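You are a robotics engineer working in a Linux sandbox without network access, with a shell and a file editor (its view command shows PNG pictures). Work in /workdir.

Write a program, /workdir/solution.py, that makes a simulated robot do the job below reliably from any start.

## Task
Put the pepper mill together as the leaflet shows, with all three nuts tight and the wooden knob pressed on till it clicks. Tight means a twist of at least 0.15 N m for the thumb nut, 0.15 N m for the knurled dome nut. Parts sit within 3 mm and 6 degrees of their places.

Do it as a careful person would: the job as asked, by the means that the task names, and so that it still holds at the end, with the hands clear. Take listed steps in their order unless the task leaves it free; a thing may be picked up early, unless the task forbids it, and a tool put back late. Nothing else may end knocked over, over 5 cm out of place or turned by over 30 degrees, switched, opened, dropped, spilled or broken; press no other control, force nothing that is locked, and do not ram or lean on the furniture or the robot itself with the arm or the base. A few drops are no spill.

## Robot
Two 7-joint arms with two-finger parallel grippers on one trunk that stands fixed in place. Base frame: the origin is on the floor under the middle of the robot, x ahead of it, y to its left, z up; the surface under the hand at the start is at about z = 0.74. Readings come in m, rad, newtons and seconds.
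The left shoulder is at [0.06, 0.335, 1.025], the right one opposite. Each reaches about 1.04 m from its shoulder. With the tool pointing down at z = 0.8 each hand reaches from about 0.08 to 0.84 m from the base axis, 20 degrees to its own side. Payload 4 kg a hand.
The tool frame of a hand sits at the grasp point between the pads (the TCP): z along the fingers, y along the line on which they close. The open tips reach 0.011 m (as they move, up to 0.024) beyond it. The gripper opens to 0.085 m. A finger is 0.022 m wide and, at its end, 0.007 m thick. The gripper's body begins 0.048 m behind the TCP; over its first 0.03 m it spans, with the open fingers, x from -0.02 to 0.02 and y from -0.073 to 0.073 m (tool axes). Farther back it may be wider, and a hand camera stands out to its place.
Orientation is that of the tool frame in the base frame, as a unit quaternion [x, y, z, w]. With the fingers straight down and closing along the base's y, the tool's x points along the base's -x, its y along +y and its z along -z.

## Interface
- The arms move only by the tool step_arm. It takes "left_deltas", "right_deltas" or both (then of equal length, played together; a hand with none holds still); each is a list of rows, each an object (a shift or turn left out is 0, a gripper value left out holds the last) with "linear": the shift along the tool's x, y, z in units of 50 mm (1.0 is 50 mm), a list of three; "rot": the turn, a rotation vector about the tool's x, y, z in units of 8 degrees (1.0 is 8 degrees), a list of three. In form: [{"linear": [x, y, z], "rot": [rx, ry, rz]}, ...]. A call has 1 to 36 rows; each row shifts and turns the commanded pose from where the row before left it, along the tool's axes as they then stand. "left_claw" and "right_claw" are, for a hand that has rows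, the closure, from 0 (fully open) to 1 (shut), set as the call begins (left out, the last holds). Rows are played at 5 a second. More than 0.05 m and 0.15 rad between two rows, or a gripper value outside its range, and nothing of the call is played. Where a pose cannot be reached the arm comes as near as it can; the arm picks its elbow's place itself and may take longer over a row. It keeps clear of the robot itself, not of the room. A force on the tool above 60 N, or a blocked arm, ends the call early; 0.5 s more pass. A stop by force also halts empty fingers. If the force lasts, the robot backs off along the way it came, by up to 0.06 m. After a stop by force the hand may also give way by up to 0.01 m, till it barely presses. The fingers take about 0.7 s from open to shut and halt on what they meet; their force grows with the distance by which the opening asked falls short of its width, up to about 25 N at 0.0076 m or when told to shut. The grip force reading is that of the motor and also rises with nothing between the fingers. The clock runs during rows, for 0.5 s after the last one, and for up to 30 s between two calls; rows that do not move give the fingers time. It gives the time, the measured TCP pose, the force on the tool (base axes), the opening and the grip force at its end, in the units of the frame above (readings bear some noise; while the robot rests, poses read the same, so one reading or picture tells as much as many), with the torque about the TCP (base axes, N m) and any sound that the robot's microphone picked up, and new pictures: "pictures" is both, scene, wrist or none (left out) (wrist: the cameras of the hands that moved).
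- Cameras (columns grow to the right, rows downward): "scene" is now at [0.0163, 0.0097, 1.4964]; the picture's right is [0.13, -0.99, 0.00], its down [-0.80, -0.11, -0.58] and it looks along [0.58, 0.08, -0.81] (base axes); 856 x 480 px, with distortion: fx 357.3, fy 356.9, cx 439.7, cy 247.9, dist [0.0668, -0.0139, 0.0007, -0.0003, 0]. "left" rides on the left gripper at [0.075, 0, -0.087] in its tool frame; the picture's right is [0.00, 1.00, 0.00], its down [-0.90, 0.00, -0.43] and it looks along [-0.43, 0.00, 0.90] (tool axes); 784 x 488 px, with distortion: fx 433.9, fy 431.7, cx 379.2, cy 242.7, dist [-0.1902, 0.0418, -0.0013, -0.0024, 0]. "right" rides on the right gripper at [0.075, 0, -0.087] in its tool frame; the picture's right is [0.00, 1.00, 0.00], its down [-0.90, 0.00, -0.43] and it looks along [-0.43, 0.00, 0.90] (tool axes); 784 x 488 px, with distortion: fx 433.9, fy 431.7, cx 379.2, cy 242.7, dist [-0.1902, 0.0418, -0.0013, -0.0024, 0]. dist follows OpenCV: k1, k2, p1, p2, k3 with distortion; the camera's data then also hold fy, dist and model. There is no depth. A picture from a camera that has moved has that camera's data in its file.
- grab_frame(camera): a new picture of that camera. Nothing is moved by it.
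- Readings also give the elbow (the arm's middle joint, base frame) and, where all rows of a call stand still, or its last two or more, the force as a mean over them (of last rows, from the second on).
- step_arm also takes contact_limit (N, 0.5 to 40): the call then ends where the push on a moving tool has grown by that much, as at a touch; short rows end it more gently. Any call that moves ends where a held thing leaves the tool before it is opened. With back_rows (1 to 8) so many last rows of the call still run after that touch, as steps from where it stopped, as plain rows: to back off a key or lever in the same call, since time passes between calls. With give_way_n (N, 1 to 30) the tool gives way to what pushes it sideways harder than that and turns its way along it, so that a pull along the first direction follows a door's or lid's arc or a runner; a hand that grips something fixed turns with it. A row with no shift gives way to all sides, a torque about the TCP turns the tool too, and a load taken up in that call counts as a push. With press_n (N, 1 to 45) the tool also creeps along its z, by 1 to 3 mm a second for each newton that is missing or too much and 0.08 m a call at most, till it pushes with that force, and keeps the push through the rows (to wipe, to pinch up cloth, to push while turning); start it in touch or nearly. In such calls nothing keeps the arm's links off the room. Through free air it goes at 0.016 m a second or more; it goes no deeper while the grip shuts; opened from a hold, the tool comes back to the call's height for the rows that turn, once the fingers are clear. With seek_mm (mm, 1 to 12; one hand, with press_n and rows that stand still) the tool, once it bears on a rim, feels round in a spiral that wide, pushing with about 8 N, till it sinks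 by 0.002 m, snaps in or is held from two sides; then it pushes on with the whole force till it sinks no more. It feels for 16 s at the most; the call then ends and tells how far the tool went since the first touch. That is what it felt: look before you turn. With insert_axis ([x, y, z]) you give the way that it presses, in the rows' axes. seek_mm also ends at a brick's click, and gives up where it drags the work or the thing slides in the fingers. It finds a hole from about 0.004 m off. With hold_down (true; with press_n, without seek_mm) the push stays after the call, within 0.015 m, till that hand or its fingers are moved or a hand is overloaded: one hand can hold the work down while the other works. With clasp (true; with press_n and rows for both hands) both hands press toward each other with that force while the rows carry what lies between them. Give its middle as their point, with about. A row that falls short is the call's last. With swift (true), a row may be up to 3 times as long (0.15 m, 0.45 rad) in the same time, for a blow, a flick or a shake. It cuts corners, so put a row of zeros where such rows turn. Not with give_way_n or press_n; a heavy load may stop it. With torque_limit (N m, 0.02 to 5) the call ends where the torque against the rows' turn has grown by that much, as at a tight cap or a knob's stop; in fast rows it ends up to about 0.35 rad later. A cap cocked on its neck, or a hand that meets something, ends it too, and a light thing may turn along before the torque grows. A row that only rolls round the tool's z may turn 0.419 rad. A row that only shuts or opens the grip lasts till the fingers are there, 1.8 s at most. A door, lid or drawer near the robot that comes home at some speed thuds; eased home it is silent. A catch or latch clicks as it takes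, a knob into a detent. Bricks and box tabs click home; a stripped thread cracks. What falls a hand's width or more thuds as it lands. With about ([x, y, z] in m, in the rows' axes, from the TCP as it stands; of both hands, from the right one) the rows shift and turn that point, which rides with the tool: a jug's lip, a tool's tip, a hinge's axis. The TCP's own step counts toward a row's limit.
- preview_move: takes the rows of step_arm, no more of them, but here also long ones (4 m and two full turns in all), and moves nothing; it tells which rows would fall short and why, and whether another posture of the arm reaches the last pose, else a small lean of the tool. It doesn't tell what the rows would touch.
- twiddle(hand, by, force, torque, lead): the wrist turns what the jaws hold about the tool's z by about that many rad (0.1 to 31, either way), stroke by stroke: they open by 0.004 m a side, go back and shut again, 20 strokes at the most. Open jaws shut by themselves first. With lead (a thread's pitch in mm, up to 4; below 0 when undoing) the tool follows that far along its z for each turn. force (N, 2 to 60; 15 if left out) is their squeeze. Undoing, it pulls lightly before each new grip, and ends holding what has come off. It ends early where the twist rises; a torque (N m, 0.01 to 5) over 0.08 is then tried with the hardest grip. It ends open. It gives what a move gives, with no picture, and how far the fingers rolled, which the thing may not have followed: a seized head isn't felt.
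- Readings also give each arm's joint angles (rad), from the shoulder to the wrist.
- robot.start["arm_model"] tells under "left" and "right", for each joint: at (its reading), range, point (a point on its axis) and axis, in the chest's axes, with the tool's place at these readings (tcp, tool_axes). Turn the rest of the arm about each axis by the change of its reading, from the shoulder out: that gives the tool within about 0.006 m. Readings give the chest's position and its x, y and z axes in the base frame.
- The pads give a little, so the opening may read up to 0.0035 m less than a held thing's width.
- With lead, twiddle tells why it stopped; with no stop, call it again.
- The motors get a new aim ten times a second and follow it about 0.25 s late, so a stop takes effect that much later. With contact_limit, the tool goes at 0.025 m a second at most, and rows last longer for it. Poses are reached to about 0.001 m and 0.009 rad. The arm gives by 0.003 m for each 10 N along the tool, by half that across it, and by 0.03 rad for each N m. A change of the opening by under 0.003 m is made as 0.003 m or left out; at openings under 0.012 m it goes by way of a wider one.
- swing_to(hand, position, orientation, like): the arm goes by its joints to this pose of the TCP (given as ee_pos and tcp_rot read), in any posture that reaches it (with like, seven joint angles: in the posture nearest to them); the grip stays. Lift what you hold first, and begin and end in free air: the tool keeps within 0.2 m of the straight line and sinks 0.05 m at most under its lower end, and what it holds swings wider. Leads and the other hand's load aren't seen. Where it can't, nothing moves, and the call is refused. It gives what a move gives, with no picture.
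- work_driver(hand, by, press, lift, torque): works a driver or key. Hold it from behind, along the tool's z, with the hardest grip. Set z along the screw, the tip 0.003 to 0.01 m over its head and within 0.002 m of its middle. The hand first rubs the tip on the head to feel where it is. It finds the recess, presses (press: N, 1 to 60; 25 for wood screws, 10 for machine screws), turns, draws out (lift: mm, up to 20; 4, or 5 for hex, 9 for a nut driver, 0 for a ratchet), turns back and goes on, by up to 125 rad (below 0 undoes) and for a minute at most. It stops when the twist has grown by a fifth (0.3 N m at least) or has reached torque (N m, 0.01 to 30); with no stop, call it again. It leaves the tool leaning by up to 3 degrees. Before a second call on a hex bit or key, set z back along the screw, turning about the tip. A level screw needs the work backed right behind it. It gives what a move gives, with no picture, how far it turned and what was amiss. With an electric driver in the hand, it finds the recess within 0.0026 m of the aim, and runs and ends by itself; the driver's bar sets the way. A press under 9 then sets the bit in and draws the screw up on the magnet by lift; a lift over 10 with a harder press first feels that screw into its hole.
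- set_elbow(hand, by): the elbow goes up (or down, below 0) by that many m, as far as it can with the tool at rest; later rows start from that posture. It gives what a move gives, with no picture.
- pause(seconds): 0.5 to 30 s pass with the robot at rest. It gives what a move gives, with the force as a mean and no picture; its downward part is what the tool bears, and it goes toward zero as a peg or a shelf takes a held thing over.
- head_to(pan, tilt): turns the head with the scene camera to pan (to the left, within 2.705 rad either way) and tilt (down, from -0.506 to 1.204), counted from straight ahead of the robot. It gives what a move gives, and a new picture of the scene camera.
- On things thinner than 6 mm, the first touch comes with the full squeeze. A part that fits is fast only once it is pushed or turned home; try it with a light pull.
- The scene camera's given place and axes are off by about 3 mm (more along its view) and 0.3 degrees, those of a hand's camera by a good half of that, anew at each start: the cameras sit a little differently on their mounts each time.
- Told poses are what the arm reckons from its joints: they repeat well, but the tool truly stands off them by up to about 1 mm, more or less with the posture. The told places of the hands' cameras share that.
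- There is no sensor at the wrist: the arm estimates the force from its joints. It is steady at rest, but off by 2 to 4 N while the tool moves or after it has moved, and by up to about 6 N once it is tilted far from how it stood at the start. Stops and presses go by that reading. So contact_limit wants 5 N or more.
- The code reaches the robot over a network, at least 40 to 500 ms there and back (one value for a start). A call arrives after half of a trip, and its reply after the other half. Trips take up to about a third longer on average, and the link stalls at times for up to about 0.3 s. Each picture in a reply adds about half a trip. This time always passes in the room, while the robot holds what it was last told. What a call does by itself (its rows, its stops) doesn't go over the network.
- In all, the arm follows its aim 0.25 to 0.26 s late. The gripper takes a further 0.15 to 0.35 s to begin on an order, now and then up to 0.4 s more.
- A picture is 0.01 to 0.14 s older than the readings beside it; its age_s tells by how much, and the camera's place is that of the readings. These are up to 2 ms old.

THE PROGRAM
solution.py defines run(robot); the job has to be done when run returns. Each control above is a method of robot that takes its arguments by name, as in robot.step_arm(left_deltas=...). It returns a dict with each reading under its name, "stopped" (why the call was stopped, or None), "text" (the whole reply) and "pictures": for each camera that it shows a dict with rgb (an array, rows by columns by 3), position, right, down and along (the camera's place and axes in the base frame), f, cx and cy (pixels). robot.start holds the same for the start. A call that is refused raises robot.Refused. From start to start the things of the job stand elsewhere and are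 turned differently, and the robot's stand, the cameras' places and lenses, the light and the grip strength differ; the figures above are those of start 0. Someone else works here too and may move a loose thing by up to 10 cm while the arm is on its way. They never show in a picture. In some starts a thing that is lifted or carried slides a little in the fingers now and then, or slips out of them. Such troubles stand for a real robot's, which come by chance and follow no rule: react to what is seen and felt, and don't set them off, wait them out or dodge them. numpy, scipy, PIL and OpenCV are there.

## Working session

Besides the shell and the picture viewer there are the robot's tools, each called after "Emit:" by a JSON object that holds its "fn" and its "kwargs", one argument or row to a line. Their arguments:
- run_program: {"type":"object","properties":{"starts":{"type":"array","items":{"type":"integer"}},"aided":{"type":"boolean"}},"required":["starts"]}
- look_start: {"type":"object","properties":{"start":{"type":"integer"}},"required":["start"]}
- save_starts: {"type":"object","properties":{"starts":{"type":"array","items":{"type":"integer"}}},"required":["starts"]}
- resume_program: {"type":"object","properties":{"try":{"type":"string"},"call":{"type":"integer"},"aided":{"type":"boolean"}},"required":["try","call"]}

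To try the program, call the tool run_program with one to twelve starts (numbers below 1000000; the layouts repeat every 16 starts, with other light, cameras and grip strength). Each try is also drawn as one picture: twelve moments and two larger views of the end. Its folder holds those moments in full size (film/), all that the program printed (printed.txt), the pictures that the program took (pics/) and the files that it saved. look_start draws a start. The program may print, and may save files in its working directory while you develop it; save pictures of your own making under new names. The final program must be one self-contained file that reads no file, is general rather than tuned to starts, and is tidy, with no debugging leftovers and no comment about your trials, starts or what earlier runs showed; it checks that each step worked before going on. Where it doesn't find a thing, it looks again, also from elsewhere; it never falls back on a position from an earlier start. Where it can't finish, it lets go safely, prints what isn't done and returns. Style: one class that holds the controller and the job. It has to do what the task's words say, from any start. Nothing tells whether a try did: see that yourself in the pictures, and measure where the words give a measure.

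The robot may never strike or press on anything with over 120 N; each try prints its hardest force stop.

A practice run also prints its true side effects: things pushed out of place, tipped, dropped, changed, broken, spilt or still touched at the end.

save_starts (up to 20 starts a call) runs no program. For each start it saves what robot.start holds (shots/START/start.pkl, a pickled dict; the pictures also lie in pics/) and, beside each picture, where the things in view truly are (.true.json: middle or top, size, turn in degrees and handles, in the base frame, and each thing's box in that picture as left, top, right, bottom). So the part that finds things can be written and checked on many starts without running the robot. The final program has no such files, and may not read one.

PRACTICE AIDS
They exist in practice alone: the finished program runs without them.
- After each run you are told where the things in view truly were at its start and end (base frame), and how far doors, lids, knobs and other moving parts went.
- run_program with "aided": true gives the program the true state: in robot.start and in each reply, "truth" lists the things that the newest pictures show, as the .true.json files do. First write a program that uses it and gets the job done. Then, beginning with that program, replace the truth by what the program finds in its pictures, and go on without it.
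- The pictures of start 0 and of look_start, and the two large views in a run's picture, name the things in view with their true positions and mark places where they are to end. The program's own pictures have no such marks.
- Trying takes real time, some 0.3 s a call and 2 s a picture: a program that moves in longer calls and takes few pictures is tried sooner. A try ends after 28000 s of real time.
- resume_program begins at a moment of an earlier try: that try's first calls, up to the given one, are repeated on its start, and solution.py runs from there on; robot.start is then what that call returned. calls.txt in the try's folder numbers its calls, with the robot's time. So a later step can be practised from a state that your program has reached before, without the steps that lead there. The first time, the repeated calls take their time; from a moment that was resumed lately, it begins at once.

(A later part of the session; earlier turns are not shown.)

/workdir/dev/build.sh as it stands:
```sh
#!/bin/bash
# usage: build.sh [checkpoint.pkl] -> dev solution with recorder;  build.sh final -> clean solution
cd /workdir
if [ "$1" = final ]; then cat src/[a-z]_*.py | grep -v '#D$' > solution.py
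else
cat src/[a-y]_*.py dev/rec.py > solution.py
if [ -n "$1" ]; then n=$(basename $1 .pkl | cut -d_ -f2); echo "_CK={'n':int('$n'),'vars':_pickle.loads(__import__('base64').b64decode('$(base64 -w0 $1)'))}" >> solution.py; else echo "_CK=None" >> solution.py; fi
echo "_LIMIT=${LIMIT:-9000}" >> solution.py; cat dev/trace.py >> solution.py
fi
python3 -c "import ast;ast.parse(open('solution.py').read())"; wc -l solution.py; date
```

```bash
cd /workdir; cat src/b_parts.py
```

```text
# ---------------------------------------------------------------- the gripper

def tip_reach(gap):
    """How far the finger tips stand beyond the TCP at this opening."""
    return np.sqrt(57.15 ** 2 - (gap / 2 - 4.9) ** 2) - 32.0


def link(a, b, half_width, half_thickness):
    """A bar between two (y, z) points of the tool frame."""
    span = np.subtract(b, a)
    bar = block(-half_width, half_width, -half_thickness, norm(span) + half_thickness,
                -half_thickness, half_thickness, 5.0)
    return posed(bar, shift(0, *a) @ turn(X * bearing(span)))


@lru_cache(maxsize=None)
def gripper_at(gap):
    half, tip = gap / 2, tip_reach(gap)
    finger = joined(block(-11, 11, half, half + 7.6, tip - 38, tip),
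                    block(-11, 11, half + 7.6, half + 14, tip - 38, tip - 5.5, 4.0),
                    block(-15, 15, half, half + 18, tip - 57, tip - 35, 5.0),
                    block(-14, 14, half + 18, half + 33, tip - 57, tip - 42, 5.0),
                    link((half + 8, tip - 61), (13, -82), 19.5, 7.5),
                    link((half + 26, tip - 50), (62, -68 - gap / 5), 13.5, 7.5))
    return joined(finger, posed(finger, turn(Z * 180)),
                  block(-15, 15, -42, 42, -100, -48, 6.0), block(-39, 39, -39, 39, -330, -100, 12.0),
                  block(-56, -30, -18, 18, -121, -81, 7.0), block(60, 98, -20, 20, -118, -92, 7.0),
                  block(35, 86, -49, 49, -169, -142, 9.0), block(82, 98, -20, 20, -92, -90, 7.0))


def gripper(gap):
    return gripper_at(round(float(gap) * 2) / 2)


def thinned(points, sizes):
    """One point of each voxel: the one that sticks out most, forward and sideways."""
    order = np.argsort(-points[:, 2] - np.hypot(*points.T[:2]))
    voxels = np.floor(points / np.reshape(sizes, (-1, 1)))[order]
    return points[order[np.unique(voxels, axis=0, return_index=True)[1]]]


@lru_cache(maxsize=None)
def gripper_points(gap):
    """Points of the gripper, each with the headroom that it should keep: the tips need the least."""
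    points = gripper(gap).skin[:, 0]
    behind = tip_reach(gap) - points[:, 2]
    points = np.r_[thinned(points[behind < 20], 4), thinned(points[behind >= 20], 9)]
    return np.c_[points, np.minimum(8, 0.6 + 0.2 * (tip_reach(gap) - points[:, 2]))]


def pad_edges(gap):
    """The lines of the finger pads that the hand's own camera sees sharply."""
    half, tip = gap / 2, tip_reach(gap)
    runs = [((11, half + 1.6, tip - 35), (11, half + 1.6, tip - 6), 1.5),
            ((11, half + 6.7, tip - 33), (11, half + 6.7, tip - 6), 1.5),
            ((11, half + 2.5, tip - 3.2), (11, half + 6, tip - 3.2), 0.45),
            ((-10.7, half, tip - 35), (-10.7, half, tip - 5), 1.5),
            ((-7, half, tip), (7, half, tip), 1.2)]
    return shape([line(np.multiply(a, (1, side, 1)), np.multiply(b, (1, side, 1)), unit(X - Z), unit(Z - X), pitch)
                  for a, b, pitch in runs for side in (1, -1)])


# ---------------------------------------------------------------- the arms

HANDS = ("left", "right")
SIDE = {"left": 1, "right": -1}
OTHER = {"left": "right", "right": "left"}
CAMERA, SIGHT, SIGHT_ANGLE = np.array([75.0, 0, -87]), unit([-0.43, 0, 0.903]), 25.5
UPPER_ARM, FOREARM, WRIST_TO_TCP = 421.0, 314.4, 309.5


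def posture(hand, shoulder, poses):
    """With the elbow up: the wrist's distance from the shoulder, its bend and its roll (0 to 360)."""
    poses = np.asarray(poses)
    arm = poses[..., :3, 3] - WRIST_TO_TCP * poses[..., :3, 2] - shoulder
    stretch, way = np.linalg.norm(arm, axis=-1, keepdims=True), unit(arm)
    along = np.clip((stretch ** 2 + UPPER_ARM ** 2 - FOREARM ** 2) / (2 * stretch), 0, UPPER_ARM)
    elbow = along * way + np.sqrt(UPPER_ARM ** 2 - along ** 2) * unit(Z - way[..., 2:] * way)
    x, y, z = np.einsum("...i,...ij->j...", unit(arm - elbow), poses[..., :3, :3])
    return stretch[..., 0], np.degrees(np.arccos(np.clip(z, -1, 1))), -SIDE[hand] * np.degrees(np.arctan2(y, -x)) % 360


def tool_at(arm, angles):
    """The tool's pose in the chest's frame at these joint angles, by the arm's model."""
    T = np.eye(4)
    for point, axis, change in zip(arm["point"], arm["axis"], angles - np.degrees(arm["at"])):
        T = T @ about(pose(np.array(point) * 1000), turn(np.array(axis) * change))
    return T @ pose(np.array(arm["tcp"]) * 1000, np.transpose(arm["tool_axes"]))


def eye_pose(target, distance, yaw, tilt):
    """The tool's pose at which its camera looks at the target toward yaw, tilt degrees off straight down."""
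    R = pointing_down(yaw, tilt - SIGHT_ANGLE)
    return placed(R, target - carry(R, CAMERA + distance * SIGHT))


def lean_and_yaw(T):
    """A tool's orientation as a lean (rotation vector) from pointing down at some yaw."""
    lean = swing(-Z, T[:3, 2])
    return turn_vector(lean), bearing(-(inverse(lean) @ T)[:3, 0])


# ---------------------------------------------------------------- the mill's parts

TABLE, BOARD, RIBS = 740.0, 748.0, 756.0
DECK, SHOULDER, POST_TOP, POST_X = 75.0, 115.0, 134.8, 50.0
CRANK_ARM = 78.0


def case_shape():
    """Its x points to the right of someone who faces the drawer's opening."""
    wall, pocket = 59.7, 20.55
    body = [block(-wall, -pocket, -wall, wall, 7, DECK), block(pocket, wall, -wall, wall, 7, DECK),
            block(-pocket, pocket, -wall, -pocket, 7, DECK), block(-pocket, pocket, pocket, wall, 7, DECK),
            frame(rectangle(-wall, wall, -wall, wall), 7.7, DECK, 3.0), box(-69.5, 69.5, -wall, 69.6, 0.9, 6.7, 3.0)]
    marks = [mark([(x, y, DECK) for x, y in rectangle(-pocket, pocket, -pocket, pocket)], Z),
             mark([(x, -wall, z) for x, z in rectangle(-52.5, 52.5, 7.7, 44.1)], -Y, 3.0),
             mark([(x, -wall, z) for x, z in rectangle(-25.1, 25.1, 46.4, 62.2)], -Y)]
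    post = lathe([(0, DECK), (5.3, DECK), (5.3, SHOULDER), (3, SHOULDER), (3, POST_TOP - 1), (2, POST_TOP),
                  (0, POST_TOP)])
    return joined(*body, *marks, tube(5.6, 9, 56, 64), *(posed(post, shift(side * POST_X)) for side in (-1, 1)))


def drawer_shape():
    """Its origin is under the middle of its front face, and y points into the case."""
    walls = [block(-49.7, -46, 6, 106.8, 0, 30.7), block(46, 49.7, 6, 106.8, 0, 30.7),
             block(-49.7, 49.7, 103.2, 106.8, 0, 30.7), block(-49.7, 49.7, 6, 106.8, 0, 3),
             box(-50.8, 50.8, 0, 6.3, 0, 34, 3.0), block(-6, 6, -18, -10, 11, 23)]
    rims = [frame(rectangle(-49.7, 49.7, 6.3, 106.8), 0.3, 30.7, 3.0),
            mark([(x, y, 30.7) for x, y in rectangle(-46, 46, 5, 103.2)], Z, 3.0),
            *(mark([(side * 49.7, y, 3.4) for y in (7, 106)], side * X, 6.0) for side in (-1, 1))]
    knob = lathe([(0, 0), (3.6, 0), (3.6, 7.5), (7.3, 11.5), (7.3, 17), (6.3, 18), (0, 18)])
    knob = posed(shape([knob.edges]), shift(z=17) @ turn(X * 90))
    return joined(*walls, *rims, knob)


def crank_shape():
    """Its origin is under the square hole."""
    side = [(-11, 7.5), (-9.8, 9.8), (-7, 11), (9, 11), (80, 7.4), (84, 5.4), (86, 2)]
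    return joined(frame([(x, -y) for x, y in side] + side[::-1], 0, 7.8), block(-10, 30, -10, 10, 0, 7.8),
                  block(30, 84, -7.2, 7.2, 0, 7.8), mouths(rectangle(-4, 4, -4, 4), 0, 7.8),
                  posed(rod(3, 7.8, 26), shift(CRANK_ARM)))


def dome_shape():
    lobes = [radius * heading(45 * k + offset)[:2] for k in range(8)
             for radius, offset in ((12.4, -3), (12.4, 3), (11.1, 22.5))]
    core = lathe([(3, 0), (10.9, 0), (10.9, 12), (3, 12)])
    cap = lathe([(0, 12), (10.3, 12), (9.2, 15.2), (6.8, 17.4), (3.6, 18.6), (0, 19)])
    mouth = mark([(x, y, 0) for x, y in circle(3.0)], -Z, 0.4)
    return joined(frame(lobes, 0, 12, 1.8), shape(skin=[core.skin], bands=[core.bands]), cap, mouth)


def shaft_shape():
    """Its long sides have few edge samples, since only its ends tell how high it stands."""
    stem = rod(4.95, 0, 89.4)
    sides = abs(stem.edges[:, 1, 2]) > 0.5
    edges = stem.edges[~sides | (stem.edges[:, 0, 2] % 4.5 < 1.5)]
    return joined(shape([edges], [stem.skin], [stem.bands]), box(-3.5, 3.5, -3.5, 3.5, 89.4, 97.3, 1.5),
                  lathe([(0, 97.3), (3, 97.3), (3, 107.7), (2, 108.7), (0, 108.7)]))


def board_shape():
    corners = [turn(Z * quarter)[:2, :2] @ ((106, 106) + 14 * heading(a)[:2])
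               for quarter in (0, 90, 180, 270) for a in (0, 30, 60, 90)]
    return joined(frame(corners, 0, 8, 6.0), block(-119, 119, -119, 119, 0, 8, 4.0))


def leaflet_shape():
    """A sheet that leans back; its origin is the middle of its foot, and y points behind it."""
    sheet = joined(frame(rectangle(-210, 210, 0, 297), -0.5, 0, 5.0), block(-210, 210, 0, 297, -0.5, 0, 4.0))
    return posed(sheet, turn(X * 60))


SHAPES = {
    "board": board_shape(),
    "leaflet": leaflet_shape(),
    "case": case_shape(),
    "drawer": drawer_shape(),
    "burr": joined(box(-19.8, 19.8, -19.8, 19.8, 0, 30), mouths(circle(15.9), 0, 30)),
    "shaft": shaft_shape(),
    "cone": lathe([(5.4, 0), (13.4, 0), (13.4, 3), (8.8, 20), (8.8, 42), (5.4, 42)]),
    "hopper": lathe([(29.1, 0), (31.5, 0), (31.5, 12.5), (42.4, 40), (40.3, 40), (29.1, 12.5)], 2.5),
    "bridge": joined(box(-63, 63, -11.95, 11.95, 0, 7.8), mouths(circle(8.1), 0, 7.8),
                     *(mouths(circle(3.5, side * POST_X), 0, 7.8) for side in (-1, 1))),
    "nut": lathe([(3.4, 0), (7.2, 0), (7.2, 4), (12.2, 4), (12.2, 13.7), (3.4, 13.7)]),
    "bush": lathe([(5.45, 0), (7.5, 0), (7.5, 8.2), (11.5, 8.2), (11.5, 16.6), (5.45, 16.6)]),
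    "collar": tube(5.45, 17, 0, 7.6),
    "crank": crank_shape(),
    "dome": dome_shape(),
    "knob": lathe([(3, 0), (9.2, 0), (9.2, 18), (12.6, 19.6), (14.6, 22.5), (15.1, 26), (14.6, 29.3), (12.2, 32.2),
                   (7, 33.7), (0, 34), (0, 18), (3, 18)]),
    "holder": tube(6.2, 14, 0, 30),
    "peg": rod(4.5, 0, 12),
    "rib": block(-4, 4, -45, 45, 0, 8),
}

# What is fixed on the board that holds the shaft, and on the one that bears the bridge.
HOLDER_PLACE, PEG_PLACE, RIB_PLACES = shift(90, 86, 8), shift(75, -22, 8), (shift(-34, 63, 8), shift(30, 63, 8))

# Colours as log ratios (red/green, green/blue, brightness) to the table top's, and their spreads.
PAINTS = {
    "wood": ((0.14, 0.0, -0.6), (0.09, 0.14, 0.35)),
    "copper": ((0.5, 0.38, -1.0), (0.16, 0.18, 0.5)),
    "brass": ((0.07, 0.58, -0.25), (0.11, 0.2, 0.55)),
    "black": ((-0.16, -0.26, -1.0), (0.08, 0.11, 0.35)),
    "iron": ((-0.14, -0.23, -0.55), (0.08, 0.11, 0.35)),
    "steel": ((-0.13, -0.22, -0.12), (0.07, 0.11, 0.33)),
    "white": ((-0.16, -0.25, 0.32), (0.05, 0.07, 0.35)),
    "mirrored table": ((-0.02, -0.04, -0.72), (0.05, 0.08, 0.3)),
}
PAINT_OF = {"board": "white", "leaflet": "white", "case": "wood", "drawer": "wood", "knob": "wood",
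            "hopper": "copper", "nut": "brass", "bush": "brass", "bridge": "black", "crank": "black",
            "burr": "iron", "cone": "iron", "shaft": "steel", "collar": "steel", "dome": "steel"}

# The turn about its z after which a part that is not round looks the same.
PERIOD = {"board": 90, "leaflet": 360, "case": 360, "drawer": 360, "crank": 360, "bridge": 180, "burr": 90}

# The tilts at which things may come to rest.
TILTS = {"board": (0,), "leaflet": (0,), "case": (0,), "drawer": (0,), "bridge": (0,), "crank": (0,),
         "burr": (0, 90), "shaft": (0, 90), "collar": (0, 20), "hopper": (0, 15, 75, 180)}
ANY_TILT = (0, 22, 45, 70, 93, 180)

# The things that face the robot: their least yaw, and the span from there.
YAWS = {"case": (-150, 120), "leaflet": (-110, 40)}
FLOORS = {"board": (TABLE,), "leaflet": (TABLE,), "case": (TABLE,),
          "bridge": (TABLE, BOARD, RIBS), "crank": (TABLE, BOARD, RIBS)}
```

```bash
cd /workdir; dev/build.sh final; diff /tmp/solution_023.py solution.py; cp solution.py /tmp/solution_028.py; rm -rf /tmp/src_028; cp -r src /tmp/src_028; df -h /workdir | tail -1
```

```text
2367 solution.py
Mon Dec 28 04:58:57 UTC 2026
4a5
> from contextlib import suppress
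339a341,348
> def tool_at(arm, angles):
>     """The tool's pose in the chest's frame at these joint angles, by the arm's model."""
>     T = np.eye(4)
>     for point, axis, change in zip(arm["point"], arm["axis"], angles - np.degrees(arm["at"])):
>         T = T @ about(pose(np.array(point) * 1000), turn(np.array(axis) * change))
>     return T @ pose(np.array(arm["tcp"]) * 1000, np.transpose(arm["tool_axes"]))
> 
> 
1285c1294,1295
< PARKED_JOINTS = np.radians((-35, 22, 0, 80, 0, 80, -73))
---
> USUAL_JOINTS = (0, 10, 0, 80, 0, 90, 0)
> SWING_ROOM = (150, -780, TABLE + 230), (870, 780, 1700)  # the free air over the table
1297a1308
>         self.troubles = (RuntimeError, LookupError, ValueError, robot.Refused)
1300,1301c1311,1312
<         chest = np.array(robot.start["chest position"]) * 1000
<         self.shoulder = {hand: chest + np.array(robot.start["arm_model"][hand]["point"][1]) * 1000 for hand in HANDS}
---
>         self.chest, self.arms = pose(np.array(robot.start["chest position"]) * 1000), robot.start["arm_model"]
>         self.shoulder = {hand: carry(self.chest, np.array(self.arms[hand]["point"][1]) * 1000) for hand in HANDS}
1327a1339,1341
>     def joints(self, hand):
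>         return np.degrees(self.state[hand + "_joint angles"])
> 
1339c1353
<         swivel, shoulder, _, _, forearm, wrist, _ = np.degrees(self.state[hand + "_joint angles"])
---
>         swivel, shoulder, _, _, forearm, wrist, _ = self.joints(hand)
1418c1432
<         roll = 180 - np.degrees(self.state[hand + "_joint angles"][6])
---
>         roll = 180 - self.joints(hand)[6]
1487c1501
<         """Takes the hands through free air to their goals."""
---
>         """Takes the hands through free air to their goals; an arm that has flipped is put right first."""
1494a1509,1511
>             for hand, goal in goals.items():
>                 if self.is_flipped(hand) and goal is not PARKED[hand]:
>                     self.park(hand)
1503c1520
<         """Takes the hands out of the way, and swings an arm that has flipped back to its usual posture."""
---
>         """Takes the hands out of the way, in their arms' usual posture."""
1505,1510c1522,1545
<         for hand in hands:
<             if self.is_flipped(hand) and hand in self.free_hands() and self.tool(hand)[2, 3] > TABLE + 230:
<                 self.note(self.robot.swing_to(hand=hand, position=(PARKED[hand][:3, 3] / 1000).tolist(),
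<                                               orientation=Rotation.from_matrix(PARKED[hand][:3, :3]).as_quat().tolist(),
<                                               like=PARKED_JOINTS.tolist()))
<                 self.aim[hand] = self.tool(hand)
---
>         for hand in filter(self.is_flipped, hands):
>             self.hoist(hand)
>             self.unflip(hand)
>             self.travel({hand: PARKED[hand]}, exact=False)
> 
>     def hoist(self, hand):
>         """Lifts the hand of a flipped arm well off the table, with the wrist rolled off its stop."""
>         for x, y in ((0, 0), (0, 60), (60, 0), (-60, -60)):
>             T, roll = self.aim[hand], self.joints(hand)[6] / 2
>             if T[2, 3] < TABLE + 270:
>                 self.go(hand, moved(T, (x, y * SIDE[hand], TABLE + 300 - T[2, 3])) @ turn(Z * roll), pace=30)
> 
>     def unflip(self, hand):
>         """Swings the arm back to its usual posture by its joints: at once, or else in stages."""
>         for stages in (1, 8, 12):
>             way = np.linspace(self.joints(hand), USUAL_JOINTS, stages + 1)
>             poses = np.array([self.chest @ tool_at(self.arms[hand], angles) for angles in way])
>             if self.is_flipped(hand) and (np.clip(poses[:, :3, 3], *SWING_ROOM) == poses[:, :3, 3]).all():
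>                 for angles, T in zip(way[1:], poses[1:]):
>                     with suppress(self.robot.Refused):
>                         self.note(self.robot.swing_to(hand=hand, position=(T[:3, 3] / 1000).tolist(),
>                                                       orientation=Rotation.from_matrix(T[:3, :3]).as_quat().tolist(),
>                                                       like=np.radians(angles).tolist()))
>                         self.aim[hand] = self.tool(hand)
1528d1562
<         self.park(*filter(self.is_flipped, HANDS))
1597c1631
<             start = abs(rolls - 180 + np.degrees(self.state[hand + "_joint angles"][6]))
---
>             start = abs(rolls - 180 + self.joints(hand)[6])
2172c2206
<         for _ in range(8):
---
>         for _ in range(14):
2174c2208
<             reply = self.note(self.robot.twiddle(hand=hand, by=31, force=15, torque=TORQUE, lead=1.0))
---
>             reply = self.note(self.robot.twiddle(hand=hand, by=16, force=15, torque=TORQUE, lead=1.0))
2304c2338
<             except (RuntimeError, LookupError, ValueError, self.robot.Refused) as error:
---
>             except self.troubles as error:
2305a2340
>                 print(f"Attempt {attempt + 1} at the {name} failed: {error}.")
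2307a2343,2356
>     def withdraw(self):
>         """Ends with empty hands away from the work; a part that cannot be put back is lowered where it is."""
>         for last_resort in (False, False, True):
>             try:
>                 self.notice_loss()
>                 if self.held and last_resort:
>                     aim = self.aim[self.held.hand]
>                     self.steer(self.held.hand, placed(aim, (*aim[:2, 3], TABLE)))
>                     self.release()
>                 self.clear_hands()
>                 return
>             except self.troubles as error:
>                 print(f"The hands could not be taken clear: {error}.")
> 
2314,2318c2363
<         try:
<             self.notice_loss()
<             self.clear_hands()
<         except (RuntimeError, ValueError, self.robot.Refused) as error:
<             print(f"The hands could not be taken clear ({error}).")
---
>         self.withdraw()
/dev/vda        252G   14G   69G  17% /
```

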